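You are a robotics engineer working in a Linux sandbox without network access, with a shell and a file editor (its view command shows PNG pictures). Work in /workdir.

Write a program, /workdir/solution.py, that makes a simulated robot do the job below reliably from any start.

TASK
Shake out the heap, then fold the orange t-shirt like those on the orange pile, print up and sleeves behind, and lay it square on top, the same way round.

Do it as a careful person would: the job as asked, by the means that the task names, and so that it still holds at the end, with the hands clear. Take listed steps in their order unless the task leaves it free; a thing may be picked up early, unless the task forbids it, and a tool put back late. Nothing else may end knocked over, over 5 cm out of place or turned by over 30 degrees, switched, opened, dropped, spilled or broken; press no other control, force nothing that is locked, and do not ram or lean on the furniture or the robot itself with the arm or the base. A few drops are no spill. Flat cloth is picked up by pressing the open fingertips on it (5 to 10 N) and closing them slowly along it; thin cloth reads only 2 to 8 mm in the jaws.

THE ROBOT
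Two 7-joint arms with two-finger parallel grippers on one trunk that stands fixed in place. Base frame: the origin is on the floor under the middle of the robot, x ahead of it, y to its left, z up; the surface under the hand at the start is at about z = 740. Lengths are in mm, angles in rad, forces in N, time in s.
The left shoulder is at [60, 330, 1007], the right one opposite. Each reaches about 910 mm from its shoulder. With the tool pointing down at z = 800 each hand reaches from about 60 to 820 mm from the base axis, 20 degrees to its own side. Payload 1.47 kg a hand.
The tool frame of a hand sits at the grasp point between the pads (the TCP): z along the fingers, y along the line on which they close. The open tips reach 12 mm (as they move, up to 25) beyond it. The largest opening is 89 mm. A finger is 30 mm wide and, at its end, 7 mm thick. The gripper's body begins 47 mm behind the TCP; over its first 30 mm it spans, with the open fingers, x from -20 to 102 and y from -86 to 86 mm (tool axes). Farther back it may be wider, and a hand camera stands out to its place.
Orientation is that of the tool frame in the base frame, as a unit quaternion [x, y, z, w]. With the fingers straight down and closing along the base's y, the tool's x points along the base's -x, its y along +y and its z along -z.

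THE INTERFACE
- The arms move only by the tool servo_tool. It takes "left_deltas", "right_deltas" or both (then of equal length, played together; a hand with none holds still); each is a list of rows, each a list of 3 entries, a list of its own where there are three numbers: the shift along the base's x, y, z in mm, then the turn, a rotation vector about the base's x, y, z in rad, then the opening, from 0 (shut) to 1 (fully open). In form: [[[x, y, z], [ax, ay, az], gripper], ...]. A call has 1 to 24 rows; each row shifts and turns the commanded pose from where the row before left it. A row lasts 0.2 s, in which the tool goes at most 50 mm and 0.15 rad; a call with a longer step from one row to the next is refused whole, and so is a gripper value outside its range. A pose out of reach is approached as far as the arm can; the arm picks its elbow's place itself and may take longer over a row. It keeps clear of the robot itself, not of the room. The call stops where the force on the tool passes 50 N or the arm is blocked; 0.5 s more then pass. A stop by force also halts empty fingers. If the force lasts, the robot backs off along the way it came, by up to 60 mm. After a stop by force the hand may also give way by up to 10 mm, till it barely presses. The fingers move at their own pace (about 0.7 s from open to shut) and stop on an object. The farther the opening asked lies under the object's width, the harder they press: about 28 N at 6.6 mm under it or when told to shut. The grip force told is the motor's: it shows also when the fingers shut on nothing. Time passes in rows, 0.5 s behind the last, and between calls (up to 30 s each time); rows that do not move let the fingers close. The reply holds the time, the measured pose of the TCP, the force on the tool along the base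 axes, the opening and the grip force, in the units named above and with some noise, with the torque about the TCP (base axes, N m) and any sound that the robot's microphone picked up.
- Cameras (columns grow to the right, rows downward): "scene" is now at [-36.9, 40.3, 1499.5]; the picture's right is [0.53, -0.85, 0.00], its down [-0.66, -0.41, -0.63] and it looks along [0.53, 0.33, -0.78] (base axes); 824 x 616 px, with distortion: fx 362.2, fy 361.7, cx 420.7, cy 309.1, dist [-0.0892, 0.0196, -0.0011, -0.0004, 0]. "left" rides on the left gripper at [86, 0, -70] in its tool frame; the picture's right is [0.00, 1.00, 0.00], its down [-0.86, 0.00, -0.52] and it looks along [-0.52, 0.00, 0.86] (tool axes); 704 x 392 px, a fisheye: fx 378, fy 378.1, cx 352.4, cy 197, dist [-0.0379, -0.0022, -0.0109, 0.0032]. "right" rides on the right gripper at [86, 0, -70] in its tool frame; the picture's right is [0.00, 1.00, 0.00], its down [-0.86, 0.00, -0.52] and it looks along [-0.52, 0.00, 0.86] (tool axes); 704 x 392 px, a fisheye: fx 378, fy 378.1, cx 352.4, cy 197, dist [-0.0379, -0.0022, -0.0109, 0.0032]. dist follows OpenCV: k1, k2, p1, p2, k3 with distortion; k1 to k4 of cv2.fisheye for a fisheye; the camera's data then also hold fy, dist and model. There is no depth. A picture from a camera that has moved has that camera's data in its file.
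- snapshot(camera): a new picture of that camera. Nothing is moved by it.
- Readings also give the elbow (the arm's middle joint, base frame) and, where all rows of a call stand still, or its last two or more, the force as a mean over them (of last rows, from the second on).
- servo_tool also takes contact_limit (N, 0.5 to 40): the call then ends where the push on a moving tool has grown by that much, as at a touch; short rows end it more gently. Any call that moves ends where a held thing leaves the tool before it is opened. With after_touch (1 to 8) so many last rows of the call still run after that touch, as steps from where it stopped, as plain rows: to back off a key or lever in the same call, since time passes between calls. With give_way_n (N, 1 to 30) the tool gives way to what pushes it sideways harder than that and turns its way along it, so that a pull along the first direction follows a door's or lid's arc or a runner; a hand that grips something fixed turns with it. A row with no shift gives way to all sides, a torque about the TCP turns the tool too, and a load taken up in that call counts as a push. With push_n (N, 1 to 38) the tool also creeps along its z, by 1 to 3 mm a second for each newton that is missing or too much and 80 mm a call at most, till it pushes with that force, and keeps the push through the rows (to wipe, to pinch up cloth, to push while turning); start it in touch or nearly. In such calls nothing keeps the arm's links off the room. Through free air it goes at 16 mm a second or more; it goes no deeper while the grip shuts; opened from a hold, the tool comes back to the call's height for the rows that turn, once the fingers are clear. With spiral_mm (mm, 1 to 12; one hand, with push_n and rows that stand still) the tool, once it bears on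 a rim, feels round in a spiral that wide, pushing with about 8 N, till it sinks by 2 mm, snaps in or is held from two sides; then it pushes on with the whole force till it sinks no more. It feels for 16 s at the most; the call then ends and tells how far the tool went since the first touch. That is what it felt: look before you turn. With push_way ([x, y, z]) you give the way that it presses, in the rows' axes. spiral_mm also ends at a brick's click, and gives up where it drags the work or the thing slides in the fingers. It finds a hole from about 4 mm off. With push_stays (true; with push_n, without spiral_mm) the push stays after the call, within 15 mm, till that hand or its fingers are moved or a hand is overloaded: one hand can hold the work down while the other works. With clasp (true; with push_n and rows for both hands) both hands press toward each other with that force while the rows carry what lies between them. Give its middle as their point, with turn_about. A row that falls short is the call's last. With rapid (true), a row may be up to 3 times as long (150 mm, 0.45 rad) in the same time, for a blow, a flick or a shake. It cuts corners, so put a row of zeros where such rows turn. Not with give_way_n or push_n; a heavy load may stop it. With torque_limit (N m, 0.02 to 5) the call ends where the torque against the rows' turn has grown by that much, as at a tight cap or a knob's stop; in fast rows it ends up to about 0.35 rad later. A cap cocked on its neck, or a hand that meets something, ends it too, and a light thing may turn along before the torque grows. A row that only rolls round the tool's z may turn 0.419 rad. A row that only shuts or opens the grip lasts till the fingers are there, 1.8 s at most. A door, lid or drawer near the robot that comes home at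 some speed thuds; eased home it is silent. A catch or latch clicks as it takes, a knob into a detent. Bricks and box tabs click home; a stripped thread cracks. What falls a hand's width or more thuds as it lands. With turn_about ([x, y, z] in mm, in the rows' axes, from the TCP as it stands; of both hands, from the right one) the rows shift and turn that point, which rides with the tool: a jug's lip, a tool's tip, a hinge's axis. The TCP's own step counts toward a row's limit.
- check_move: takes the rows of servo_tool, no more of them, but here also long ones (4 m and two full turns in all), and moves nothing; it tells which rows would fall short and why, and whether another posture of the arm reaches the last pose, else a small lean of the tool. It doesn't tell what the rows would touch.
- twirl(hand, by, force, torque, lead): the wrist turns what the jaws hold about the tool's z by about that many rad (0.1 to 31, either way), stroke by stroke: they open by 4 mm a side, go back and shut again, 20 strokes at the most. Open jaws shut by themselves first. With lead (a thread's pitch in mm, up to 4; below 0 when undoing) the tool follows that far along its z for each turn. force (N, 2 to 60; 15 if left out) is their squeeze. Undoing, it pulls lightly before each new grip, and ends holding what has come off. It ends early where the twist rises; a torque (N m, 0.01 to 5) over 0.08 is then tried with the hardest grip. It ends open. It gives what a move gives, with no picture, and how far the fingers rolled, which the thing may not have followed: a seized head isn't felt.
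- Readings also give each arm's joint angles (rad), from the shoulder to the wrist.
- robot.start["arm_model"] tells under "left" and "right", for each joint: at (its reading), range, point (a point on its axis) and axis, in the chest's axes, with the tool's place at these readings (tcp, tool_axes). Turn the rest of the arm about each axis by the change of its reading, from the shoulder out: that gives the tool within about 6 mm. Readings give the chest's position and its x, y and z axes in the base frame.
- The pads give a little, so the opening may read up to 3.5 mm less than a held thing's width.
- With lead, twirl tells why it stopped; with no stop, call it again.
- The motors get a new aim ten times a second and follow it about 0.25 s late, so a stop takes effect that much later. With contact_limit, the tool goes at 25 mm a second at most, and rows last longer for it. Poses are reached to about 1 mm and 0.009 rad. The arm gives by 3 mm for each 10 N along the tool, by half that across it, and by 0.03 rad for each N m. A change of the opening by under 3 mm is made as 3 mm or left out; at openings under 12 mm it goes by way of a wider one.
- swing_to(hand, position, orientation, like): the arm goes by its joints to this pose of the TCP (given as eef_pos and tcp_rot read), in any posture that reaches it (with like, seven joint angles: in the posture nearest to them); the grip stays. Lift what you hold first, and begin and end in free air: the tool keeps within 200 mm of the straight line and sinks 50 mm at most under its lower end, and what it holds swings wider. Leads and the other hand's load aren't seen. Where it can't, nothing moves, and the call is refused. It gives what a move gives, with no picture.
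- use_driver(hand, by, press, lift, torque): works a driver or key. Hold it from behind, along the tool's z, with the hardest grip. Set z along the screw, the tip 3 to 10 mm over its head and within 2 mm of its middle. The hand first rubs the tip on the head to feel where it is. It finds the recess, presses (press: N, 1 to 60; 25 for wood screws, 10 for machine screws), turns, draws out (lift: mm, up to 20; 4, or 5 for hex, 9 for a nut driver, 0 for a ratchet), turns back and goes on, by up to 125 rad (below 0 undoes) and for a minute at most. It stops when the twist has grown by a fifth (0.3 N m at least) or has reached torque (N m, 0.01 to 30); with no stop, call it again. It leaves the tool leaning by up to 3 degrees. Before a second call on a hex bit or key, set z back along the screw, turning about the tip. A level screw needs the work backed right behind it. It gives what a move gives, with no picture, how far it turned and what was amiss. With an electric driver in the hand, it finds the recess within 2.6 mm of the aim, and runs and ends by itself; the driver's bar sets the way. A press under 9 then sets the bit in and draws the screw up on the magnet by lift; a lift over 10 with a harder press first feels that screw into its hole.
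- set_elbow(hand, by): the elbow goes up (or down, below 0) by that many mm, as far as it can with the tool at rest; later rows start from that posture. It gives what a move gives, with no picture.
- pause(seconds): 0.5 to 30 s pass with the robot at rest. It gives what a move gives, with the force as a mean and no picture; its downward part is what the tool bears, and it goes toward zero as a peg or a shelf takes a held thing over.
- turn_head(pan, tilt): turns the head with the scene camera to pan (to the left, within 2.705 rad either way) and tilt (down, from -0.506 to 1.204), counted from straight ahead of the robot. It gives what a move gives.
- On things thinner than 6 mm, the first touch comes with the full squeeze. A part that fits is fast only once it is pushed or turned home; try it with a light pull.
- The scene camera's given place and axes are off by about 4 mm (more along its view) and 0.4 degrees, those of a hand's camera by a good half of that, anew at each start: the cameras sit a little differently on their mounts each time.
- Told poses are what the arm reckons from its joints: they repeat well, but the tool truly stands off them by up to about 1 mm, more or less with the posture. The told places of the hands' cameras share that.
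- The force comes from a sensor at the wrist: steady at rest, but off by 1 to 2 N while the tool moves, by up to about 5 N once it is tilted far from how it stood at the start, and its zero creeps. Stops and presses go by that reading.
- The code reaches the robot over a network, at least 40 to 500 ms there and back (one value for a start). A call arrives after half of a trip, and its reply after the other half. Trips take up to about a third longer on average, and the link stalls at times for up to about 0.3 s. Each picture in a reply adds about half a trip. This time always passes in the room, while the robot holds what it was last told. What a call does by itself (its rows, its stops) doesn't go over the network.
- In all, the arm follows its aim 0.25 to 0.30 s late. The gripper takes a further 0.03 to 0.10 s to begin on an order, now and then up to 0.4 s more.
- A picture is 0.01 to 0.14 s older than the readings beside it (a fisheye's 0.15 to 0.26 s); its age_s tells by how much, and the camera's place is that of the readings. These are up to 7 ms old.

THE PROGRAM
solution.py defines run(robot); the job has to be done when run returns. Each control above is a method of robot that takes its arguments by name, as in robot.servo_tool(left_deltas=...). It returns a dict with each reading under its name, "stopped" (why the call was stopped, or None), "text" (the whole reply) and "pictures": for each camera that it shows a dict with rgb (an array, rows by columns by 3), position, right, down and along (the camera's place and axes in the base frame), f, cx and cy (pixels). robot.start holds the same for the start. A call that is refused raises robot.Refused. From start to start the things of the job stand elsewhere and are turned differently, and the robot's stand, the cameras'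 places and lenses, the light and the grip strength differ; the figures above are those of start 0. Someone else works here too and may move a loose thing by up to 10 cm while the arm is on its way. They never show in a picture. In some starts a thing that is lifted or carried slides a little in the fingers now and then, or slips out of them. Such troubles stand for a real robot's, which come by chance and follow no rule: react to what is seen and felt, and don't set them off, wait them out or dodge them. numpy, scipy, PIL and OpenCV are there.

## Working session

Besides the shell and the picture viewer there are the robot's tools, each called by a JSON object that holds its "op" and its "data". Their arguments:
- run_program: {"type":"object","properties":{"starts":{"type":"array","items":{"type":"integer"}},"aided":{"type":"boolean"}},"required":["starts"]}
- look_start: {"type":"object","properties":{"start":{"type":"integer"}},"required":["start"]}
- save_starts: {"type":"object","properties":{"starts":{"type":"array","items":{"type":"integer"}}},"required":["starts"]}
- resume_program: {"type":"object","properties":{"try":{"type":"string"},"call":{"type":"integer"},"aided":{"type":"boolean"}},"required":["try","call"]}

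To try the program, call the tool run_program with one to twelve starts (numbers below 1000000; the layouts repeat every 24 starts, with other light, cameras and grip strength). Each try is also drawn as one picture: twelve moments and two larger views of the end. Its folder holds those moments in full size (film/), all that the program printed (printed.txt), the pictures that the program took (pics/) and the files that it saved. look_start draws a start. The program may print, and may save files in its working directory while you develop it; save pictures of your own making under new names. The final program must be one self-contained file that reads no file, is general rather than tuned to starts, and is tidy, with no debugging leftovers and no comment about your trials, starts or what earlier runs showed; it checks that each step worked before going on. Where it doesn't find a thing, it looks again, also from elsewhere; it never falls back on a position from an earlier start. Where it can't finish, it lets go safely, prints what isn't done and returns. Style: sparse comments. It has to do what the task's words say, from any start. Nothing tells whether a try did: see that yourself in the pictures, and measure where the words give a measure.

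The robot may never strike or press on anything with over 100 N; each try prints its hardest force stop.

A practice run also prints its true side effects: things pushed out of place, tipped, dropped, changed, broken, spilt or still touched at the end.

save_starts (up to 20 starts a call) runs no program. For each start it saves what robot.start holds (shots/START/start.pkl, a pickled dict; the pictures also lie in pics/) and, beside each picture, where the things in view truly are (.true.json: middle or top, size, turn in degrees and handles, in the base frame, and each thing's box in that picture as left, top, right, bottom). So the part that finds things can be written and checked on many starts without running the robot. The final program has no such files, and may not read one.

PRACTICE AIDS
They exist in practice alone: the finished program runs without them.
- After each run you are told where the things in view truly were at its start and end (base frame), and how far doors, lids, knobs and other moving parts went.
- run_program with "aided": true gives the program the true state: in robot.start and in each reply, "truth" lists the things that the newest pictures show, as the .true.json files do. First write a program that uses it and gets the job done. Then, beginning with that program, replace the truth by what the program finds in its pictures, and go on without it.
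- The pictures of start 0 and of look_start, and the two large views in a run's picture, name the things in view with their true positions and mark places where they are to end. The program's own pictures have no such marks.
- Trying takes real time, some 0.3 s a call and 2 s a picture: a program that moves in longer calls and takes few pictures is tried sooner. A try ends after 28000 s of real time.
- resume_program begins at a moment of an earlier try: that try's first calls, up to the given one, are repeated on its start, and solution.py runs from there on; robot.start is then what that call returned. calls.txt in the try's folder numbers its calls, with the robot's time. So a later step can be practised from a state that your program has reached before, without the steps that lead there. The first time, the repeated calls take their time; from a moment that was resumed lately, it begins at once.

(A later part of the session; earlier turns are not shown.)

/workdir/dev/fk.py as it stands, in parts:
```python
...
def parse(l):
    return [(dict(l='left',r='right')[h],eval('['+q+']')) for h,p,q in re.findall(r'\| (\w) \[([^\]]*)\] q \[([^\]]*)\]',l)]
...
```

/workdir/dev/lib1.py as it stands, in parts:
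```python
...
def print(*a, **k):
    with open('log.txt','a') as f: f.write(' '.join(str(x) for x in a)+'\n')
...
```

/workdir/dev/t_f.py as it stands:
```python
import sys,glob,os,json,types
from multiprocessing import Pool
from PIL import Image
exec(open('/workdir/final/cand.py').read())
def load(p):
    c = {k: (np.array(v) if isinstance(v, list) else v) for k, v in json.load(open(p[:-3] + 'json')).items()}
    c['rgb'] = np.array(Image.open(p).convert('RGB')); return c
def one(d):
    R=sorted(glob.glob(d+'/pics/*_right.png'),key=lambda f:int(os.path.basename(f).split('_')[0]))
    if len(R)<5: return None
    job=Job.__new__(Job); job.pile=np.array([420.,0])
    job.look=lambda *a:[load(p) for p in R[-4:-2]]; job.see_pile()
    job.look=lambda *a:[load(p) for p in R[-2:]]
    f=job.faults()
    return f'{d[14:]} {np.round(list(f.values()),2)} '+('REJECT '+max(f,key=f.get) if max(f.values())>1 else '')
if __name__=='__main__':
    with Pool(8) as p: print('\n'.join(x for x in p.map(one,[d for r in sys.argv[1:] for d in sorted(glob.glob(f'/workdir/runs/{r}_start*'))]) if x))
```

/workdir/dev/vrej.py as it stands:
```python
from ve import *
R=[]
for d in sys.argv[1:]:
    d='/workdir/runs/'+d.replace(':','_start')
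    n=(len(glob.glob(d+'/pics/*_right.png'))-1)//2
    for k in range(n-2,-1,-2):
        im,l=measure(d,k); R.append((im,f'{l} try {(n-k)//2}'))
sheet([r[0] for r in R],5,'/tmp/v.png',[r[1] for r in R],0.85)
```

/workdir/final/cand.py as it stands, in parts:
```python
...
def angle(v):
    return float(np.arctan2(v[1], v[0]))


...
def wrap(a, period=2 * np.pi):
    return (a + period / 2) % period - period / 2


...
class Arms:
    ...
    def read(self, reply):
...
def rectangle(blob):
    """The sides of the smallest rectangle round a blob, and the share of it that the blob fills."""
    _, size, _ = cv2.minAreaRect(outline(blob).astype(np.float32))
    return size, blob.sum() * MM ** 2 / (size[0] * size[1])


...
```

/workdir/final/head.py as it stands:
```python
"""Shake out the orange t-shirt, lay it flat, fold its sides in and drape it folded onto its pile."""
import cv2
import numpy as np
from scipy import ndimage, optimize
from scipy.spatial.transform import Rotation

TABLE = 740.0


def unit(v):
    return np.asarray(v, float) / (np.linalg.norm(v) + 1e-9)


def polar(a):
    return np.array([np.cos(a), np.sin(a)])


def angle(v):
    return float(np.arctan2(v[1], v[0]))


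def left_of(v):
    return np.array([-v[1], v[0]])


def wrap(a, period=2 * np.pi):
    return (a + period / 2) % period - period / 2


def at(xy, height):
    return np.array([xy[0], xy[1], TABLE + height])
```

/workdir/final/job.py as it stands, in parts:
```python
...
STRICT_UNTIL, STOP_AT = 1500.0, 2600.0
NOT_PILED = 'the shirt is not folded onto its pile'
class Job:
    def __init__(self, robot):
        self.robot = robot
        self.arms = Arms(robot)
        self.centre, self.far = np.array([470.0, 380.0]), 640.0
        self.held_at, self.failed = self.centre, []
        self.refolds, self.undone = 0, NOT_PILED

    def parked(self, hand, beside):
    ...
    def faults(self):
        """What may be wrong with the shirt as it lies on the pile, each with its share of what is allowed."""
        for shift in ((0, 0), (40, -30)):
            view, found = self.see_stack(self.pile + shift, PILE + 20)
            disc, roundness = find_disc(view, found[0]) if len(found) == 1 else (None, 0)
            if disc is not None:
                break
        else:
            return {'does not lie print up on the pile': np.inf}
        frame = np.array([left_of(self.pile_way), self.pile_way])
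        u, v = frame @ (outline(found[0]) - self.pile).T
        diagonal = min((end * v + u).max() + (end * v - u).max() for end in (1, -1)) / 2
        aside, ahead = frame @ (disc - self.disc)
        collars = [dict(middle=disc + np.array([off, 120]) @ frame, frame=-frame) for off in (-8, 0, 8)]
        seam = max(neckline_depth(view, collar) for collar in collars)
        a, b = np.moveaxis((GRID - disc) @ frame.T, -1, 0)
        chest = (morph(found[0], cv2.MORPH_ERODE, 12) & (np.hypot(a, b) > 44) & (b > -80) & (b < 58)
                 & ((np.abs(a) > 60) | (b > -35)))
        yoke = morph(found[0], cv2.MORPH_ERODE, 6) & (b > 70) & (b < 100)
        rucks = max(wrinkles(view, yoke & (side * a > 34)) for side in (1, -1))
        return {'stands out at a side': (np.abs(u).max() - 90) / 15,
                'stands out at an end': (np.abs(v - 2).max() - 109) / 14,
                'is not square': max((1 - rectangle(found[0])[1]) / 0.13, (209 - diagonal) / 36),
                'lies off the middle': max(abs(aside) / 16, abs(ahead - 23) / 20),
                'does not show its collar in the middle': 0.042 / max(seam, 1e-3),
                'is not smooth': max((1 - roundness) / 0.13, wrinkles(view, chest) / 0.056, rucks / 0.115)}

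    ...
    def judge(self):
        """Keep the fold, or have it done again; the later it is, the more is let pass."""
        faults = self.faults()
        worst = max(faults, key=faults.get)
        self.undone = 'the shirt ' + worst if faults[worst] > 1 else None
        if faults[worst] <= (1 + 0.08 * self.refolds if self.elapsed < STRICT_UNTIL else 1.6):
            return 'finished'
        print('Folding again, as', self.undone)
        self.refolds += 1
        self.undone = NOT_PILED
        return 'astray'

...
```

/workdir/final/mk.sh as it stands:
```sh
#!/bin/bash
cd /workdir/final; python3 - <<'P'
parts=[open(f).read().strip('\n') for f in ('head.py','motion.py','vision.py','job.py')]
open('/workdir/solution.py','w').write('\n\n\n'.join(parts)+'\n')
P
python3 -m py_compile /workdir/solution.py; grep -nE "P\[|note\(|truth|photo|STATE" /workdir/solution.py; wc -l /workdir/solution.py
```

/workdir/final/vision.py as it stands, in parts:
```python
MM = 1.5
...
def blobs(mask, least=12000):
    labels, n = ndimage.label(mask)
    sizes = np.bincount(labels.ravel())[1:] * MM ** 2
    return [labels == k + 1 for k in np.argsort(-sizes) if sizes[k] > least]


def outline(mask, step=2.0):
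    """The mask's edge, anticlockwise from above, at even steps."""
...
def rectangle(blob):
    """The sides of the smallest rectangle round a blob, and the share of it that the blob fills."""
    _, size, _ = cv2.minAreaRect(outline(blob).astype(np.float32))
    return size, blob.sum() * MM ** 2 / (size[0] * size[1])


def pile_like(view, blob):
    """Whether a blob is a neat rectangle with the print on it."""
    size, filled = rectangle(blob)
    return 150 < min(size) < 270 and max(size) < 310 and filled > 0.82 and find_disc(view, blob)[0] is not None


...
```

View /tmp/v.png

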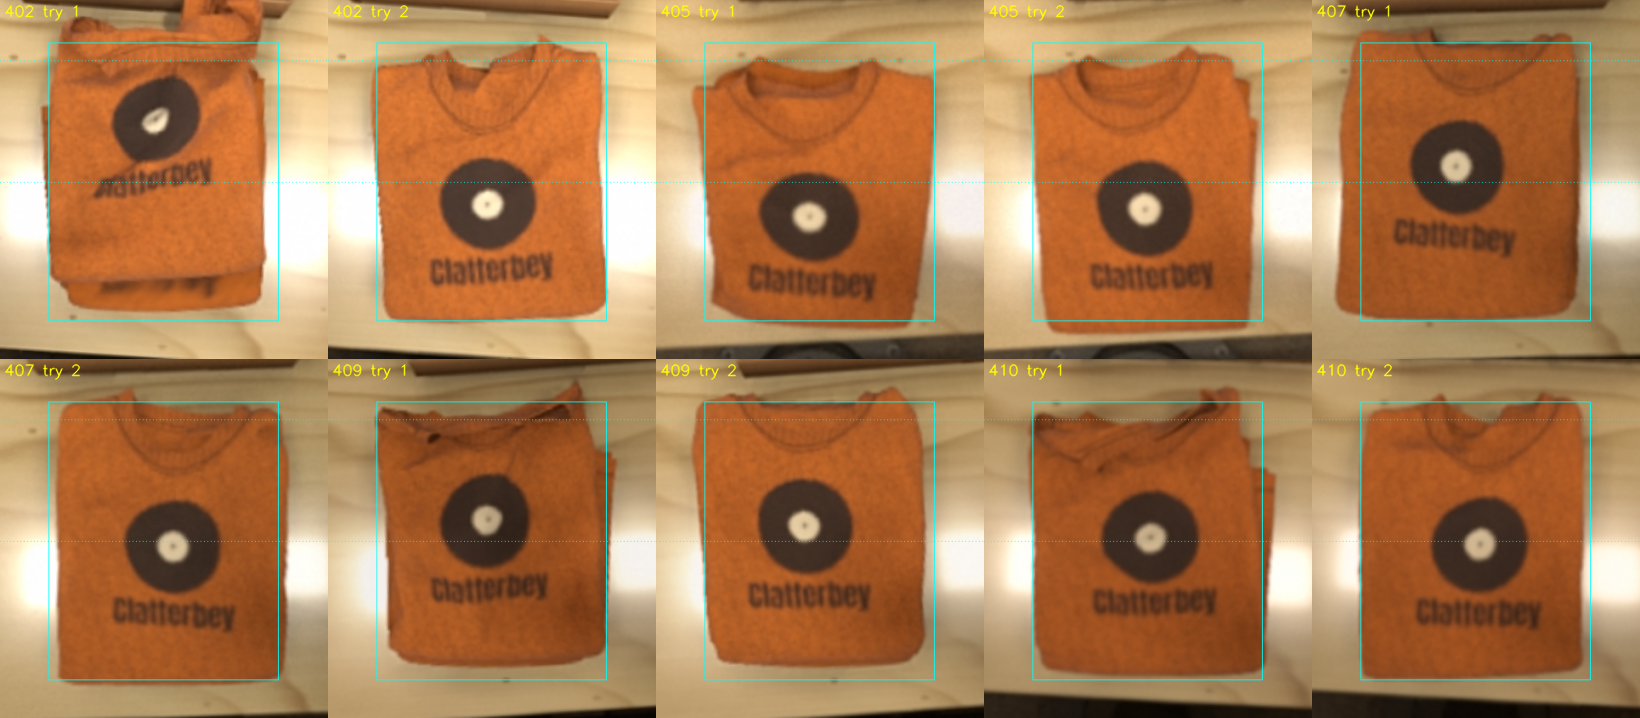

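View /workdir/runs/034_start410/film.png

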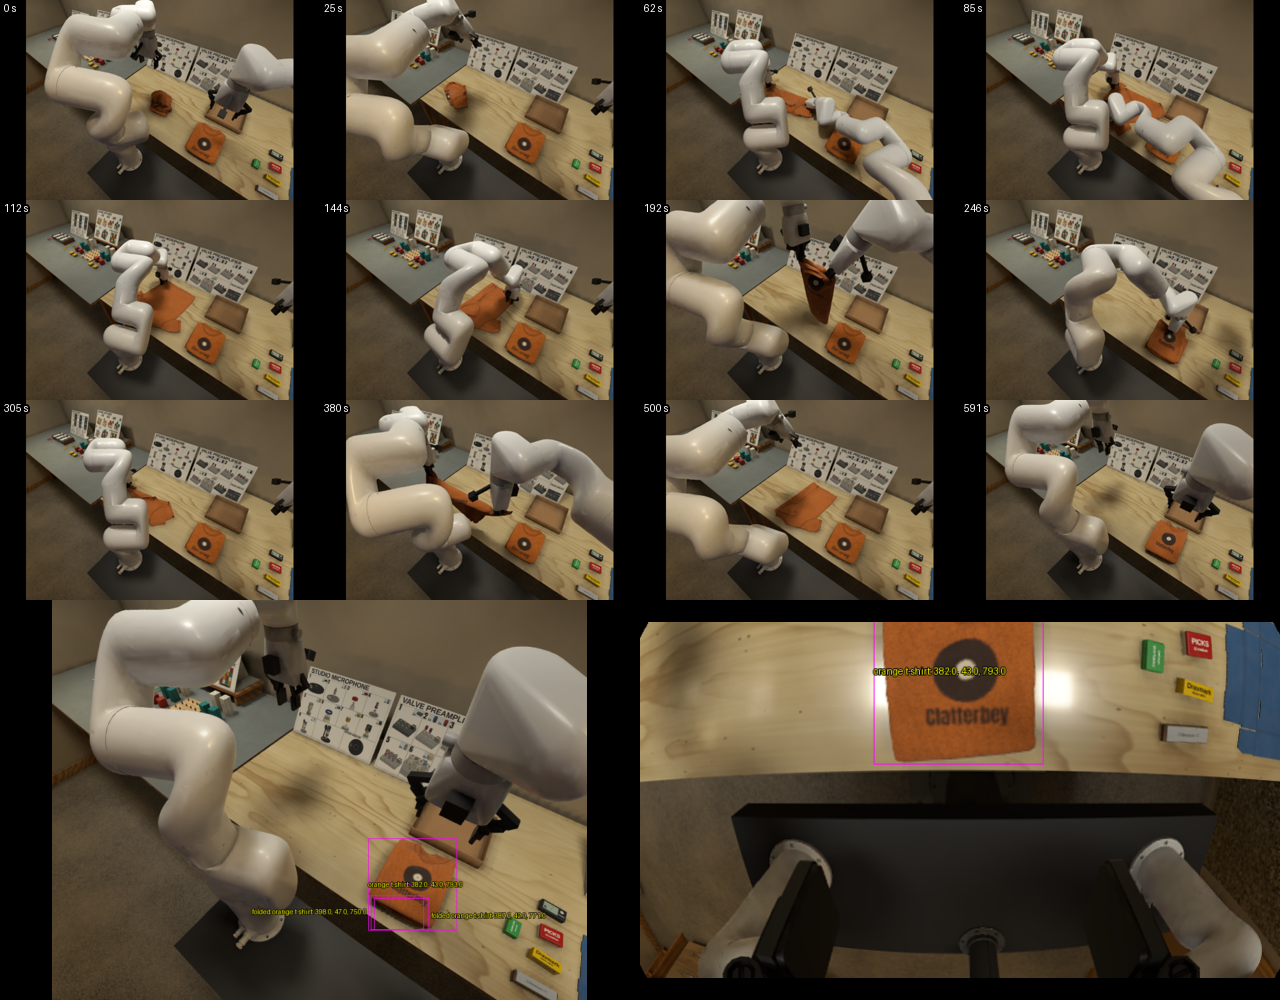

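```bash
cd /workdir/final; python3 - <<'P'
s=open('job.py').read()
for a,b in (
 ("        self.refolds, self.undone = 0, NOT_PILED\n", "        self.undone = NOT_PILED\n"),
 ('"""Keep the fold, or have it done again; the later it is, the more is let pass."""', '"""Keep the fold, or have it done again; a small fault is left only when time runs short."""'),
 ("(1 + 0.08 * self.refolds if self.elapsed < STRICT_UNTIL else 1.6)", "(1 if self.elapsed < STRICT_UNTIL else 1.6)"),
 ("        self.refolds += 1\n", ""),
 ("(1 - rectangle(found[0])[1]) / 0.13", "(1 - rectangle(found[0])[1]) / 0.12")):
    assert s.count(a)==1,a
    s=s.replace(a,b)
assert 'refolds' not in s
open('job.py','w').write(s)
P
./mk.sh; awk 'length>120' /workdir/solution.py; cp /workdir/solution.py cand.py; diff solution_034.py cand.py; cd /workdir/dev; python3 fake.py 022_start194 194 2>&1 | tail -2; python3 t_f.py 031 032 034 | grep REJECT
```

```text
1028 /workdir/solution.py
460c460
<         self.refolds, self.undone = 0, NOT_PILED
---
>         self.undone = NOT_PILED
899c899
<                 'is not square': max((1 - rectangle(found[0])[1]) / 0.13, (209 - diagonal) / 36),
---
>                 'is not square': max((1 - rectangle(found[0])[1]) / 0.12, (209 - diagonal) / 36),
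977c977
<         """Keep the fold, or have it done again; the later it is, the more is let pass."""
---
>         """Keep the fold, or have it done again; a small fault is left only when time runs short."""
981c981
<         if faults[worst] <= (1 + 0.08 * self.refolds if self.elapsed < STRICT_UNTIL else 1.6):
---
>         if faults[worst] <= (1 if self.elapsed < STRICT_UNTIL else 1.6):
984d983
<         self.refolds += 1
Done: the shirt lies folded on its pile
032_start348 [0.3  1.03 0.92 0.88 0.46 0.56] REJECT stands out at an end
032_start357 [-0.03  0.35  0.74  0.35  0.61  1.16] REJECT is not smooth
032_start359 [0.71 0.52 1.03 0.52 0.47 0.73] REJECT is not square
034_start409 [0.69 0.85 1.06 0.78 0.57 0.53] REJECT is not square
```

```bash
cd /workdir/final; python3 - <<'P'
s=open('job.py').read()
for a,b in (
 ("        aside, ahead = frame @ (disc - self.disc)\n", "        _, filled, turn = rectangle(found[0])\n        aside, ahead = frame @ (disc - self.disc)\n"),
 ("max((1 - rectangle(found[0])[1]) / 0.12, (209 - diagonal) / 36),\n", "max((1 - filled) / 0.12, (209 - diagonal) / 36),\n                'lies askew': abs(wrap(turn - angle(self.pile_way), np.pi / 2)) / 0.1,\n")):
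    assert s.count(a)==1,a
    s=s.replace(a,b)
open('job.py','w').write(s)
s=open('vision.py').read()
for a,b in (
 ('''    """The sides of the smallest rectangle round a blob, and the share of it that the blob fills."""
    _, size, _ = cv2.minAreaRect(outline(blob).astype(np.float32))
    return size, blob.sum() * MM ** 2 / (size[0] * size[1])
''','''    """The smallest rectangle round a blob: its sides, the share of it that the blob fills, and its turn."""
    _, size, turn = cv2.minAreaRect(outline(blob).astype(np.float32))
    return size, blob.sum() * MM ** 2 / (size[0] * size[1]), np.radians(turn)
'''),
 ("    size, filled = rectangle(blob)\n","    size, filled, _ = rectangle(blob)\n")):
    assert s.count(a)==1,a
    s=s.replace(a,b)
open('vision.py','w').write(s)
P
./mk.sh; awk 'length>120' /workdir/solution.py; cp /workdir/solution.py cand.py; cd /workdir/dev; python3 fake.py 022_start194 194 2>&1 | tail -2; python3 t_f.py 031 032 034
```

```text
1030 /workdir/solution.py
Done: the shirt lies folded on its pile
031_start336 [0.32 0.57 0.8  1.05 0.15 0.63 0.6 ] REJECT lies askew
031_start337 [0.21 0.69 0.72 0.51 0.13 0.58 0.57] 
031_start338 [0.07 0.89 0.81 0.32 0.48 0.55 0.53] 
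031_start339 [0.17 0.3  0.82 0.34 0.57 0.71 0.46] 
031_start340 [0.6  0.93 0.83 0.   0.69 0.6  0.6 ] 
031_start341 [0.39 0.38 0.77 0.05 0.52 0.66 0.66] 
031_start342 [0.2  0.55 0.72 0.03 0.68 0.52 0.58] 
031_start343 [0.43 0.63 0.6  0.16 0.52 0.44 0.49] 
031_start344 [0.65 0.73 0.75 0.41 0.29 0.52 0.47] 
031_start345 [0.29 0.71 0.81 0.18 0.65 0.47 0.65] 
031_start346 [0.4  0.58 0.68 0.43 0.06 0.52 0.5 ] 
031_start347 [0.2  0.61 0.59 0.17 0.2  0.51 0.53] 
032_start348 [0.3  1.03 0.92 0.32 0.88 0.46 0.56] REJECT stands out at an end
032_start349 [0.34 0.93 0.46 0.05 0.25 0.59 0.61] 
032_start350 [0.89 0.49 0.68 0.64 0.2  0.66 0.76] 
032_start351 [0.48 0.36 0.67 0.04 0.23 0.64 0.65] 
032_start352 [0.04 0.46 0.68 0.11 0.2  0.48 0.58] 
032_start353 [0.3  0.64 0.9  0.49 0.24 0.51 0.59] 
032_start354 [0.56 0.77 0.63 0.26 0.3  0.57 0.51] 
032_start355 [0.61 0.34 0.89 0.28 0.75 0.51 0.53] 
032_start356 [0.36 0.75 0.68 0.53 0.32 0.51 0.55] 
032_start357 [-0.03  0.35  0.74  0.13  0.35  0.61  1.16] REJECT is not smooth
032_start358 [0.48 0.81 0.75 0.62 0.58 0.55 0.87] 
032_start359 [0.71 0.52 1.03 0.13 0.52 0.47 0.73] REJECT is not square
034_start400 [0.16 0.87 0.77 0.46 0.43 0.54 0.54] 
034_start401 [0.18 0.53 0.62 0.5  0.18 0.61 0.6 ] 
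034_start402 [0.23 0.33 0.71 0.28 0.57 0.54 0.62] 
034_start403 [0.85 0.29 0.8  0.19 0.61 0.6  0.64] 
034_start404 [0.8  0.53 0.81 0.25 0.68 0.51 0.6 ] 
034_start405 [0.09 0.82 0.97 0.62 0.64 0.64 0.9 ] 
034_start406 [0.77 1.   0.54 0.5  0.18 0.5  0.62] 
034_start407 [0.7  0.74 0.62 0.06 0.63 0.58 0.58] 
034_start408 [0.52 0.6  1.   1.05 0.15 0.47 0.62] REJECT lies askew
034_start409 [0.69 0.85 1.06 0.51 0.78 0.57 0.53] REJECT is not square
034_start410 [0.06 0.34 0.59 0.03 0.58 0.55 0.6 ] 
034_start411 [0.4  0.41 0.71 0.5  0.54 0.54 0.52] 
```

{"op": "run_program", "data": {"starts": [412,413,414,415,416,417,418,419,420,421]}}

```text
start 412: the program ran to its end; ended at 205 s after 109 calls; force stops 0; side effects: none; picture: runs/035_start412/film.png
truly, at the start (base frame, mm): orange t-shirt middle [419.0, 434.0, 772.0], its own corners (two of the hem, then the upper outer ends) [[422.0, 372.0, 742.0], [422.0, 421.0, 741.0], [515.0, 466.0, 741.0], [348.0, 386.0, 741.0]], the middle of its top edge [440.0, 522.0, 744.0], 20% lying open; folded orange t-shirt middle [326.0, 1.0, 771.0], turned -89.0 degrees; folded orange t-shirt middle [336.0, 4.0, 750.0], turned -92.0 degrees; card tray middle [600.0, 26.0, 762.0], turned -90.0 degrees; earplug case middle [380.0, -245.0, 749.0], turned -2.0 degrees
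truly, at the end (base frame, mm): orange t-shirt middle [322.0, 6.0, 793.0], its own corners (two of the hem, then the upper outer ends) [[391.0, 18.0, 791.0], [397.0, -25.0, 790.0], [371.0, 33.0, 790.0], [383.0, -28.0, 797.0]], the middle of its top edge [437.0, 5.0, 783.0], 29% lying open; folded orange t-shirt middle [326.0, 1.0, 771.0], turned -89.0 degrees; folded orange t-shirt middle [336.0, 4.0, 750.0], turned -92.0 degrees
truly, parts that move: blue box inner wall turns from 90 (shut) to 0 (open) degrees: -0 at the start, -0 to -0 on the way, -0 at the end; blue box wall top turns from 90 (shut) to 0 (open) degrees: -0 at the start, -0 to -0 on the way, -0 at the end; blue box front wall turns from 90 (shut) to 0 (open) degrees: -0 at the start, -0 to -0 on the way, -0 at the end
Done: the shirt lies folded on its pile

start 413: the program ran to its end; ended at 221 s after 109 calls; force stops 0; side effects: none; picture: runs/035_start413/film.png
truly, at the start (base frame, mm): orange t-shirt middle [569.0, 334.0, 772.0], its own corners (two of the hem, then the upper outer ends) [[572.0, 272.0, 742.0], [572.0, 321.0, 741.0], [665.0, 366.0, 741.0], [498.0, 286.0, 741.0]], the middle of its top edge [590.0, 422.0, 744.0], 20% lying open; folded orange t-shirt middle [504.0, -46.0, 771.0], turned -87.0 degrees; folded orange t-shirt middle [515.0, -41.0, 750.0], turned -90.0 degrees
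truly, at the end (base frame, mm): orange t-shirt middle [495.0, -40.0, 793.0], its own corners (two of the hem, then the upper outer ends) [[568.0, -13.0, 790.0], [575.0, -46.0, 789.0], [546.0, -10.0, 789.0], [548.0, -79.0, 795.0]], the middle of its top edge [609.0, -42.0, 783.0], 28% lying open; folded orange t-shirt middle [504.0, -46.0, 771.0], turned -87.0 degrees; folded orange t-shirt middle [515.0, -41.0, 750.0], turned -90.0 degrees
truly, parts that move: blue box inner wall turns from 90 (shut) to 0 (open) degrees: -0 at the start, -0 to -0 on the way, -0 at the end
Done: the shirt lies folded on its pile

start 414: the program ran to its end; ended at 594 s after 288 calls; force stops 0; side effects: none; picture: runs/035_start414/film.png
truly, at the start (base frame, mm): orange t-shirt middle [519.0, 434.0, 772.0], its own corners (two of the hem, then the upper outer ends) [[522.0, 372.0, 742.0], [522.0, 421.0, 741.0], [615.0, 466.0, 741.0], [448.0, 386.0, 741.0]], the middle of its top edge [540.0, 522.0, 744.0], 20% lying open; folded orange t-shirt middle [442.0, 63.0, 771.0], turned -82.0 degrees; folded orange t-shirt middle [454.0, 73.0, 750.0], turned -85.0 degrees; card tray middle [712.0, -8.0, 762.0], turned -89.0 degrees; earplug case middle [480.0, -245.0, 749.0], turned -2.0 degrees
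truly, at the end (base frame, mm): orange t-shirt middle [436.0, 59.0, 793.0], its own corners (two of the hem, then the upper outer ends) [[501.0, 61.0, 791.0], [516.0, 37.0, 789.0], [470.0, 107.0, 792.0], [503.0, 30.0, 797.0]], the middle of its top edge [555.0, 84.0, 783.0], 29% lying open; folded orange t-shirt middle [442.0, 63.0, 771.0], turned -82.0 degrees; folded orange t-shirt middle [454.0, 73.0, 750.0], turned -85.0 degrees
truly, parts that move: blue box inner wall turns from 90 (shut) to 0 (open) degrees: -0 at the start, -0 to -0 on the way, -0 at the end; blue box wall top turns from 90 (shut) to 0 (open) degrees: -0 at the start, -0 to -0 on the way, -0 at the end; blue box left front ear turns from 90 (shut) to 0 (open) degrees: -0 at the start, -0 to -0 on the way, -0 at the end; blue box front wall turns from 90 (shut) to 0 (open) degrees: -0 at the start, -0 to -0 on the way, -0 at the end; blue box right front ear turns from 90 (shut) to 0 (open) degrees: -0 at the start, -0 to -0 on the way, -0 at the end; blue box left side turns from 90 (shut) to 0 (open) degrees: 0 at the start, 0 to 0 on the way, 0 at the end; blue box right side turns from 90 (shut) to 0 (open) degrees: 0 at the start, 0 to 0 on the way, 0 at the end
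Folding again, as the shirt stands out at an end
Done: the shirt lies folded on its pile

start 415: the program ran to its end; ended at 212 s after 113 calls; force stops 0; side effects: none; picture: runs/035_start415/film.png
truly, at the start (base frame, mm): orange t-shirt middle [469.0, 434.0, 772.0], its own corners (two of the hem, then the upper outer ends) [[472.0, 372.0, 742.0], [472.0, 421.0, 741.0], [565.0, 466.0, 741.0], [398.0, 386.0, 741.0]], the middle of its top edge [490.0, 522.0, 744.0], 20% lying open; folded orange t-shirt middle [404.0, 36.0, 771.0], turned -96.0 degrees; folded orange t-shirt middle [413.0, 33.0, 750.0], turned -98.0 degrees; card tray middle [665.0, 5.0, 762.0], turned -90.0 degrees; earplug case middle [430.0, -245.0, 749.0], turned -2.0 degrees
truly, at the end (base frame, mm): orange t-shirt middle [395.0, 40.0, 793.0], its own corners (two of the hem, then the upper outer ends) [[461.0, 49.0, 788.0], [468.0, 10.0, 792.0], [420.0, 17.0, 792.0], [444.0, -4.0, 798.0]], the middle of its top edge [502.0, 5.0, 783.0], 28% lying open; folded orange t-shirt middle [404.0, 36.0, 771.0], turned -96.0 degrees; folded orange t-shirt middle [413.0, 33.0, 750.0], turned -98.0 degrees
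truly, parts that move: blue box inner wall turns from 90 (shut) to 0 (open) degrees: -0 at the start, -0 to -0 on the way, -0 at the end; blue box wall top turns from 90 (shut) to 0 (open) degrees: -0 at the start, -0 to -0 on the way, -0 at the end
Done: the shirt lies folded on its pile

start 416: the program ran to its end; ended at 214 s after 109 calls; force stops 0; side effects: none; picture: runs/035_start416/film.png
truly, at the start (base frame, mm): orange t-shirt middle [469.0, 334.0, 772.0], its own corners (two of the hem, then the upper outer ends) [[472.0, 272.0, 742.0], [472.0, 321.0, 741.0], [565.0, 366.0, 741.0], [398.0, 286.0, 741.0]], the middle of its top edge [490.0, 422.0, 744.0], 20% lying open; folded orange t-shirt middle [391.0, -80.0, 771.0], turned -95.0 degrees; folded orange t-shirt middle [401.0, -82.0, 750.0], turned -98.0 degrees; card tray middle [665.0, -95.0, 762.0], turned -90.0 degrees; preamp leaflet middle [874.0, 80.0, 873.0], turned -90.0 degrees
truly, at the end (base frame, mm): orange t-shirt middle [381.0, -74.0, 793.0], its own corners (two of the hem, then the upper outer ends) [[451.0, -51.0, 791.0], [450.0, -73.0, 790.0], [437.0, -48.0, 793.0], [426.0, -123.0, 798.0]], the middle of its top edge [493.0, -91.0, 783.0], 28% lying open; folded orange t-shirt middle [391.0, -80.0, 771.0], turned -95.0 degrees; folded orange t-shirt middle [401.0, -82.0, 750.0], turned -98.0 degrees
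truly, parts that move: blue box inner wall turns from 90 (shut) to 0 (open) degrees: -0 at the start, -0 to -0 on the way, -0 at the end; blue box wall top turns from 90 (shut) to 0 (open) degrees: -0 at the start, -0 to -0 on the way, -0 at the end
Done: the shirt lies folded on its pile

start 417: the program ran to its end; ended at 215 s after 109 calls; force stops 0; side effects: none; picture: runs/035_start417/film.png
truly, at the start (base frame, mm): orange t-shirt middle [419.0, 384.0, 772.0], its own corners (two of the hem, then the upper outer ends) [[422.0, 322.0, 742.0], [421.0, 371.0, 741.0], [515.0, 416.0, 741.0], [348.0, 337.0, 741.0]], the middle of its top edge [440.0, 473.0, 744.0], 20% lying open; folded orange t-shirt middle [335.0, -21.0, 771.0], turned -88.0 degrees; folded orange t-shirt middle [345.0, -17.0, 750.0], turned -91.0 degrees; card tray middle [605.0, -39.0, 762.0], turned -88.0 degrees; microphone leaflet middle [823.0, 570.0, 873.0], turned -90.0 degrees
truly, at the end (base frame, mm): orange t-shirt middle [330.0, -10.0, 793.0], its own corners (two of the hem, then the upper outer ends) [[394.0, 16.0, 790.0], [395.0, 1.0, 793.0], [391.0, 28.0, 792.0], [385.0, -58.0, 798.0]], the middle of its top edge [444.0, -24.0, 783.0], 27% lying open; folded orange t-shirt middle [335.0, -21.0, 771.0], turned -88.0 degrees; folded orange t-shirt middle [345.0, -17.0, 750.0], turned -91.0 degrees
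truly, parts that move: blue box inner wall turns from 90 (shut) to 0 (open) degrees: -0 at the start, -0 to -0 on the way, -0 at the end
Done: the shirt lies folded on its pile

start 418: the program ran to its end; ended at 205 s after 109 calls; force stops 0; side effects: none; picture: runs/035_start418/film.png
truly, at the start (base frame, mm): orange t-shirt middle [519.0, 334.0, 772.0], its own corners (two of the hem, then the upper outer ends) [[522.0, 272.0, 742.0], [522.0, 321.0, 741.0], [615.0, 366.0, 741.0], [448.0, 286.0, 741.0]], the middle of its top edge [540.0, 422.0, 744.0], 20% lying open; folded orange t-shirt middle [448.0, -48.0, 771.0], turned -79.0 degrees; folded orange t-shirt middle [458.0, -36.0, 750.0], turned -81.0 degrees; card tray middle [715.0, -95.0, 762.0], turned -90.0 degrees
truly, at the end (base frame, mm): orange t-shirt middle [443.0, -43.0, 792.0], its own corners (two of the hem, then the upper outer ends) [[501.0, -2.0, 791.0], [521.0, -42.0, 789.0], [493.0, 5.0, 792.0], [499.0, -79.0, 796.0]], the middle of its top edge [561.0, -39.0, 783.0], 29% lying open; folded orange t-shirt middle [448.0, -48.0, 771.0], turned -79.0 degrees; folded orange t-shirt middle [458.0, -36.0, 750.0], turned -81.0 degrees
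truly, parts that move: blue box inner wall turns from 90 (shut) to 0 (open) degrees: -0 at the start, -0 to -0 on the way, -0 at the end
Done: the shirt lies folded on its pile

start 419: the program ran to its end; ended at 204 s after 109 calls; force stops 0; side effects: none; picture: runs/035_start419/film.png
truly, at the start (base frame, mm): orange t-shirt middle [419.0, 434.0, 772.0], its own corners (two of the hem, then the upper outer ends) [[422.0, 372.0, 742.0], [422.0, 421.0, 741.0], [515.0, 466.0, 741.0], [348.0, 386.0, 741.0]], the middle of its top edge [440.0, 522.0, 744.0], 20% lying open; folded orange t-shirt middle [355.0, 47.0, 771.0], turned -88.0 degrees; folded orange t-shirt middle [365.0, 52.0, 750.0], turned -91.0 degrees; card tray middle [615.0, 5.0, 762.0], turned -90.0 degrees; earplug case middle [380.0, -245.0, 749.0], turned -2.0 degrees
truly, at the end (base frame, mm): orange t-shirt middle [346.0, 50.0, 792.0], its own corners (two of the hem, then the upper outer ends) [[408.0, 86.0, 792.0], [413.0, 25.0, 790.0], [395.0, 96.0, 793.0], [388.0, 12.0, 795.0]], the middle of its top edge [466.0, 46.0, 783.0], 30% lying open; folded orange t-shirt middle [355.0, 47.0, 771.0], turned -88.0 degrees; folded orange t-shirt middle [365.0, 52.0, 750.0], turned -91.0 degrees
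truly, parts that move: blue box inner wall turns from 90 (shut) to 0 (open) degrees: -0 at the start, -0 to -0 on the way, -0 at the end; blue box wall top turns from 90 (shut) to 0 (open) degrees: -0 at the start, -0 to -0 on the way, -0 at the end
Done: the shirt lies folded on its pile

start 420: the program ran to its end; ended at 269 s after 130 calls; force stops 0; side effects: none; picture: runs/035_start420/film.png
truly, at the start (base frame, mm): orange t-shirt middle [541.0, 376.0, 772.0], its own corners (two of the hem, then the upper outer ends) [[538.0, 438.0, 742.0], [538.0, 389.0, 741.0], [445.0, 344.0, 741.0], [612.0, 424.0, 741.0]], the middle of its top edge [520.0, 288.0, 744.0], 20% lying open; folded orange t-shirt middle [432.0, -91.0, 771.0], turned -91.0 degrees; folded orange t-shirt middle [442.0, -89.0, 750.0], turned -94.0 degrees
truly, at the end (base frame, mm): orange t-shirt middle [419.0, -89.0, 793.0], its own corners (two of the hem, then the upper outer ends) [[490.0, -57.0, 790.0], [493.0, -112.0, 789.0], [463.0, -58.0, 793.0], [455.0, -142.0, 795.0]], the middle of its top edge [533.0, -100.0, 783.0], 28% lying open; folded orange t-shirt middle [432.0, -91.0, 771.0], turned -91.0 degrees; folded orange t-shirt middle [442.0, -89.0, 750.0], turned -94.0 degrees
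truly, parts that move: blue box inner wall turns from 90 (shut) to 0 (open) degrees: -0 at the start, -0 to -0 on the way, -0 at the end; blue box wall top turns from 90 (shut) to 0 (open) degrees: -0 at the start, -0 to -0 on the way, -0 at the end; blue box front wall turns from 90 (shut) to 0 (open) degrees: -0 at the start, -0 to -0 on the way, -0 at the end; blue box right front ear turns from 90 (shut) to 0 (open) degrees: -0 at the start, -0 to -0 on the way, -0 at the end; blue box left front ear turns from 90 (shut) to 0 (open) degrees: -0 at the start, -0 to -0 on the way, -0 at the end
Done: the shirt lies folded on its pile

start 421: the program ran to its end; ended at 213 s after 109 calls; force stops 0; side effects: none; picture: runs/035_start421/film.png
truly, at the start (base frame, mm): orange t-shirt middle [469.0, 334.0, 772.0], its own corners (two of the hem, then the upper outer ends) [[472.0, 272.0, 742.0], [471.0, 321.0, 741.0], [565.0, 366.0, 741.0], [398.0, 287.0, 741.0]], the middle of its top edge [490.0, 423.0, 744.0], 20% lying open; folded orange t-shirt middle [392.0, -78.0, 771.0], turned -84.0 degrees; folded orange t-shirt middle [404.0, -69.0, 750.0], turned -86.0 degrees; card tray middle [665.0, -95.0, 762.0], turned -90.0 degrees; preamp leaflet middle [874.0, 80.0, 873.0], turned -90.0 degrees
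truly, at the end (base frame, mm): orange t-shirt middle [385.0, -79.0, 794.0], its own corners (two of the hem, then the upper outer ends) [[457.0, -66.0, 796.0], [470.0, -101.0, 790.0], [415.0, -28.0, 791.0], [434.0, -108.0, 794.0]], the middle of its top edge [478.0, -85.0, 783.0], 26% lying open; folded orange t-shirt middle [392.0, -78.0, 771.0], turned -84.0 degrees; folded orange t-shirt middle [404.0, -69.0, 750.0], turned -86.0 degrees
truly, parts that move: blue box inner wall turns from 90 (shut) to 0 (open) degrees: -0 at the start, -0 to -0 on the way, -0 at the end; blue box wall top turns from 90 (shut) to 0 (open) degrees: -0 at the start, -0 to -0 on the way, -0 at the end
Done: the shirt lies folded on its pile
```

```bash
cp /workdir/solution.py /workdir/final/solution_035.py; cd /workdir/dev; python3 vrej.py 035:414; python3 ve.py 035; python3 t_f.py 035; cd /workdir; cmp solution.py final/cand.py && echo unchanged; grep -nE "open\(|import |truth|#" solution.py; grep -n "print(" solution.py; python3 -m pyflakes solution.py 2>&1 | head
```

```text
414 u -97.0 97.0 v -108.0 132.0 size [186. 233.] turn -3.5 fill 0.94 disc [4. 7.] round 0.95 wr 0.027 seam 0.091
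414 u -91.0 99.0 v -115.0 123.0 size [187. 233.] turn -4.2 fill 0.92 disc [12. -8.] round 0.97 wr 0.027 seam 0.088
412 u -87.0 102.0 v -110.0 122.0 size [189. 229.] turn 1.0 fill 0.93 disc [14. -3.] round 0.98 wr 0.025 seam 0.074
413 u -91.0 98.0 v -116.0 115.0 size [189. 231.] turn 0.4 fill 0.91 disc [  6. -12.] round 0.95 wr 0.028 seam 0.079
414 u -91.0 99.0 v -115.0 123.0 size [187. 233.] turn -4.2 fill 0.92 disc [12. -8.] round 0.97 wr 0.027 seam 0.088
415 u -88.0 94.0 v -116.0 120.0 size [181. 235.] turn 0.7 fill 0.91 disc [  0. -14.] round 0.88 wr 0.027 seam 0.070
416 u -87.0 102.0 v -117.0 114.0 size [190. 229.] turn -1.2 fill 0.9 disc [ 13. -13.] round 0.96 wr 0.024 seam 0.068
417 u -88.0 98.0 v -114.0 114.0 size [181. 231.] turn 2.0 fill 0.93 disc [ 9. -8.] round 0.98 wr 0.026 seam 0.082
418 u -91.0 99.0 v -112.0 119.0 size [183. 233.] turn 4.0 fill 0.91 disc [ 9. -3.] round 0.96 wr 0.027 seam 0.075
419 u -84.0 102.0 v -120.0 124.0 size [186. 243.] turn 0.5 fill 0.93 disc [ 7. -5.] round 0.97 wr 0.027 seam 0.075
420 u -88.0 93.0 v -123.0 111.0 size [181. 234.] turn -0.2 fill 0.93 disc [  5. -14.] round 0.91 wr 0.028 seam 0.078
421 u -84.0 90.0 v -113.0 113.0 size [174. 226.] turn 0.5 fill 0.91 disc [  7. -11.] round 0.91 wr 0.026 seam 0.080
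035_start412 [0.6  0.43 0.65 0.   0.6  0.55 0.52] 
035_start413 [0.39 0.48 0.72 0.   0.42 0.56 0.59] 
035_start414 [0.49 0.67 0.66 0.48 0.58 0.51 0.56] 
035_start415 [0.17 0.55 0.87 0.17 0.41 0.6  0.87] 
035_start416 [0.39 0.34 0.88 0.11 0.32 0.56 0.64] 
035_start417 [0.15 0.37 0.78 0.   0.31 0.5  0.54] 
035_start418 [0.32 0.59 0.77 0.78 0.2  0.56 0.59] 
035_start419 [0.25 1.   0.56 0.02 0.1  0.6  0.51] 
035_start420 [0.05 0.82 0.91 0.14 0.33 0.52 0.72] 
035_start421 [-0.18  0.22  0.93  0.05  0.28  0.57  0.75] 
unchanged
2:import cv2
3:import numpy as np
4:from scipy import ndimage, optimize
5:from scipy.spatial.transform import Rotation
39:# A pose is [x, y, z, heading of the tool's x, lean toward x, lean toward y, opening].
227:PALEST_WOOD = 0.045  # overexposed wood reads less red than this
443:# The flat shirt's outline: across from its middle line, and down from the collar's tips.
858:        # The far fingers make way, and the near ones unroll the shoulders and the collar.
952:                print('While letting go:', trouble)
985:        print('Folding again, as', self.undone)
1016:                print('Looking again, as', trouble)
1030:    print('Not done: ' + job.undone if job.undone else 'Done: the shirt lies folded on its pile')
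python3.13: No module named pyflakes
```

View /tmp/v.png

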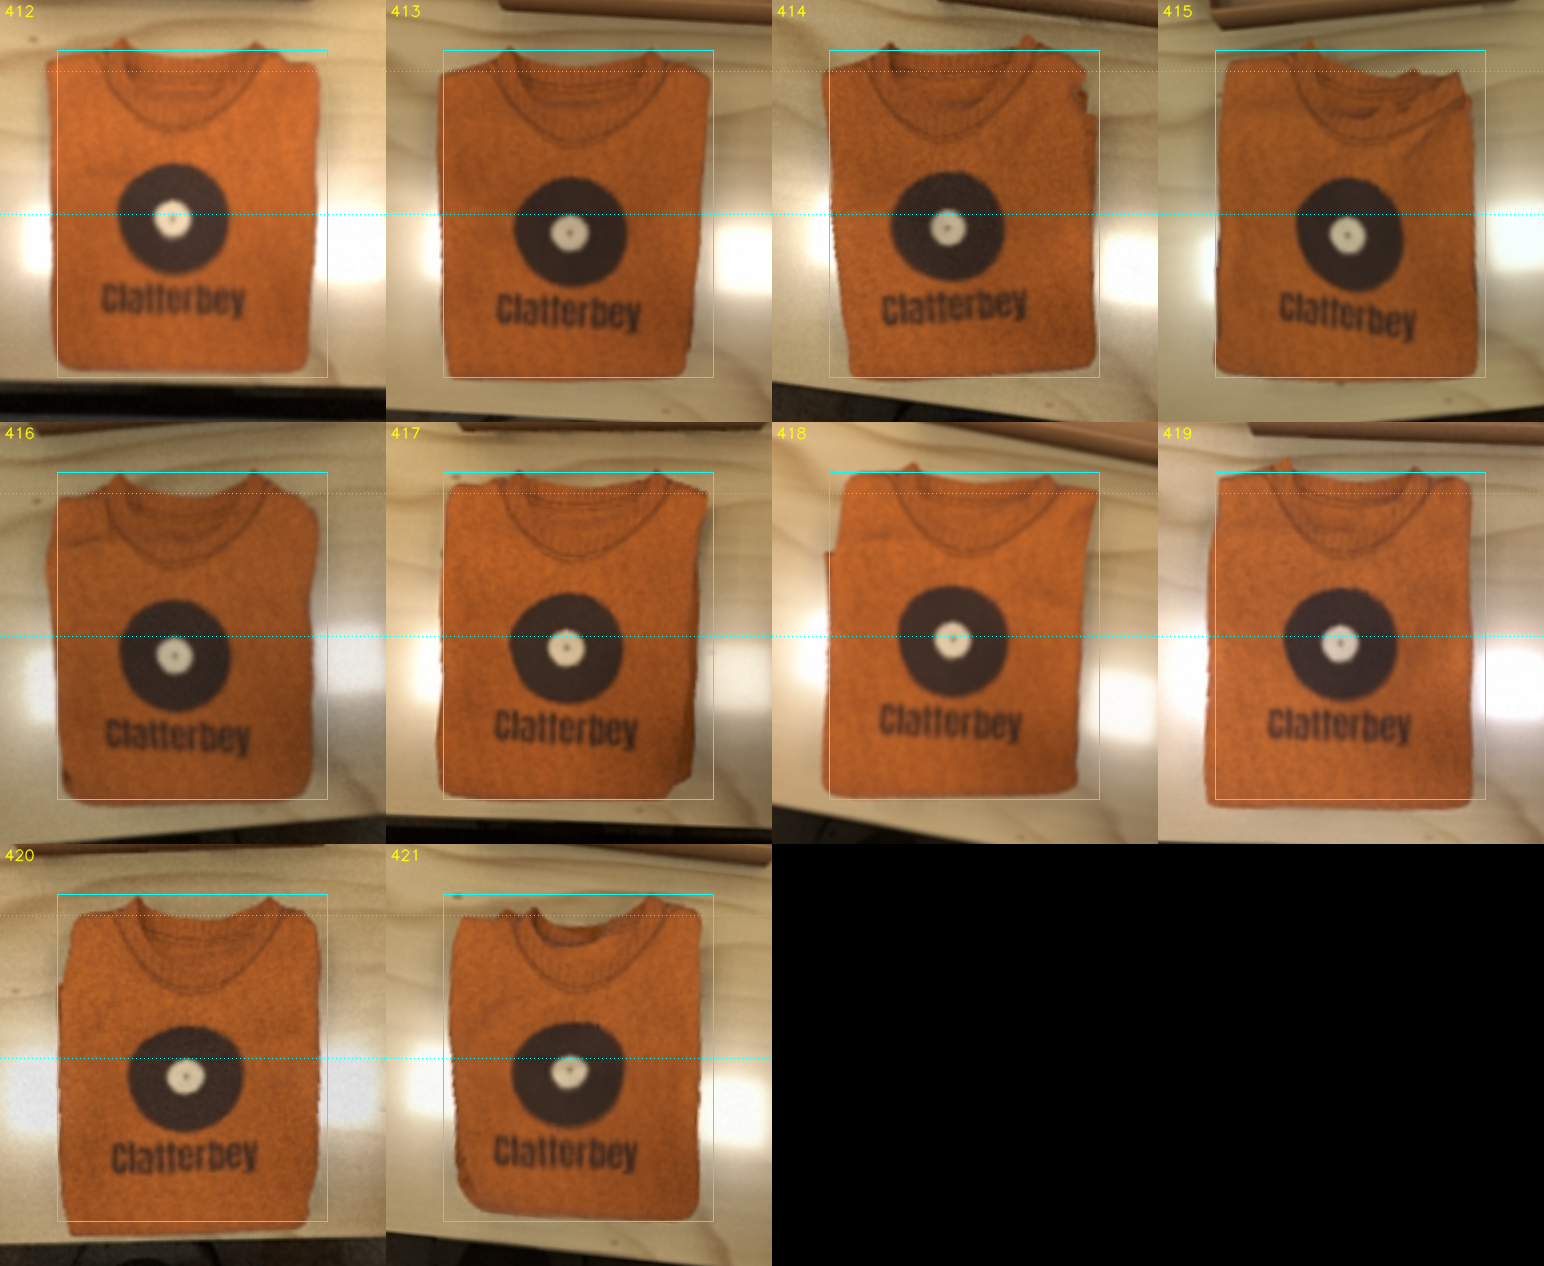

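View /workdir/runs/035_start421/film.png

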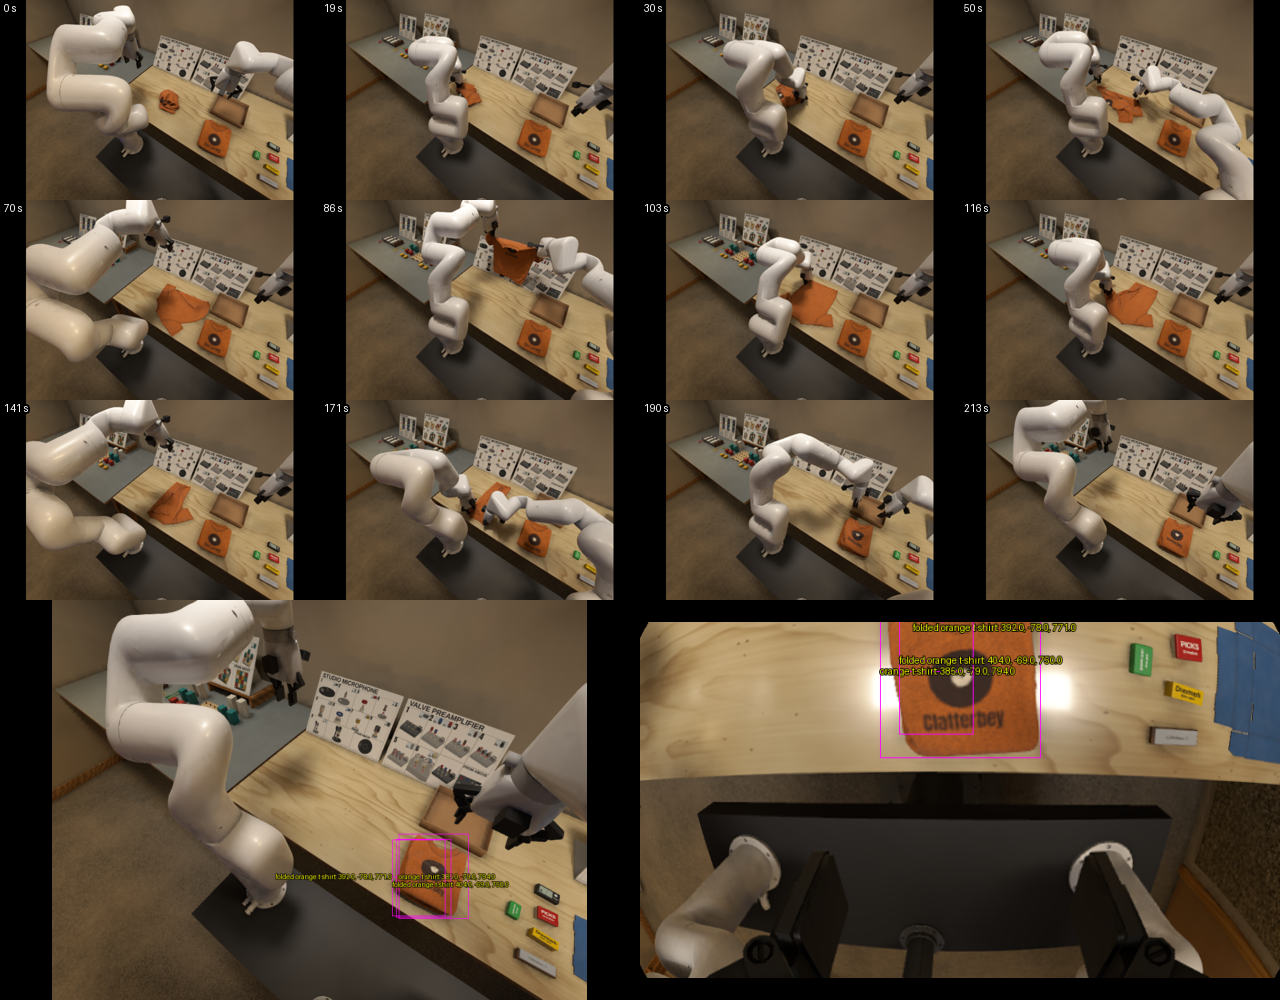

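```bash
cd /workdir; python3 - <<'P'
import ast,re
s=open('solution.py').read(); t=ast.parse(s)
names=set()
for n in ast.walk(t):
    if isinstance(n,(ast.FunctionDef,ast.ClassDef)): names.add(n.name)
    elif isinstance(n,ast.alias): names.add(n.asname or n.name)
    elif isinstance(n,ast.Name) and isinstance(n.ctx,ast.Store): names.add(n.id)
    elif isinstance(n,ast.Attribute) and isinstance(n.ctx,ast.Store): names.add(n.attr)
print([n for n in names if len(re.findall(r'\b'+n+r'\b',s))<2])
for f in ast.walk(t):
    if isinstance(f,ast.FunctionDef):
        st={n.id for n in ast.walk(f) if isinstance(n,ast.Name) and isinstance(n.ctx,ast.Store)}|{a.arg for a in f.args.args}
        ld={n.id for n in ast.walk(f) if isinstance(n,ast.Name) and isinstance(n.ctx,ast.Load)}
        if st-ld-{'_','self'}: print(f.name,st-ld-{'_','self'})
P
grep -n optimize solution.py
```

```text
['optimize']
blobs {'n'}
4:from scipy import ndimage, optimize
```

```bash
cd /workdir/final; sed -i 's/from scipy import ndimage, optimize/from scipy import ndimage/' head.py; sed -i 's/    labels, n = ndimage.label(mask)/    labels, _ = ndimage.label(mask)/' vision.py; ./mk.sh; diff solution_035.py /workdir/solution.py; cp /workdir/solution.py cand.py; cd /workdir/dev; python3 fake.py 022_start194 194 2>&1 | tail -2
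```

```text
1030 /workdir/solution.py
4c4
< from scipy import ndimage, optimize
---
> from scipy import ndimage
292c292
<     labels, n = ndimage.label(mask)
---
>     labels, _ = ndimage.label(mask)
Done: the shirt lies folded on its pile
```

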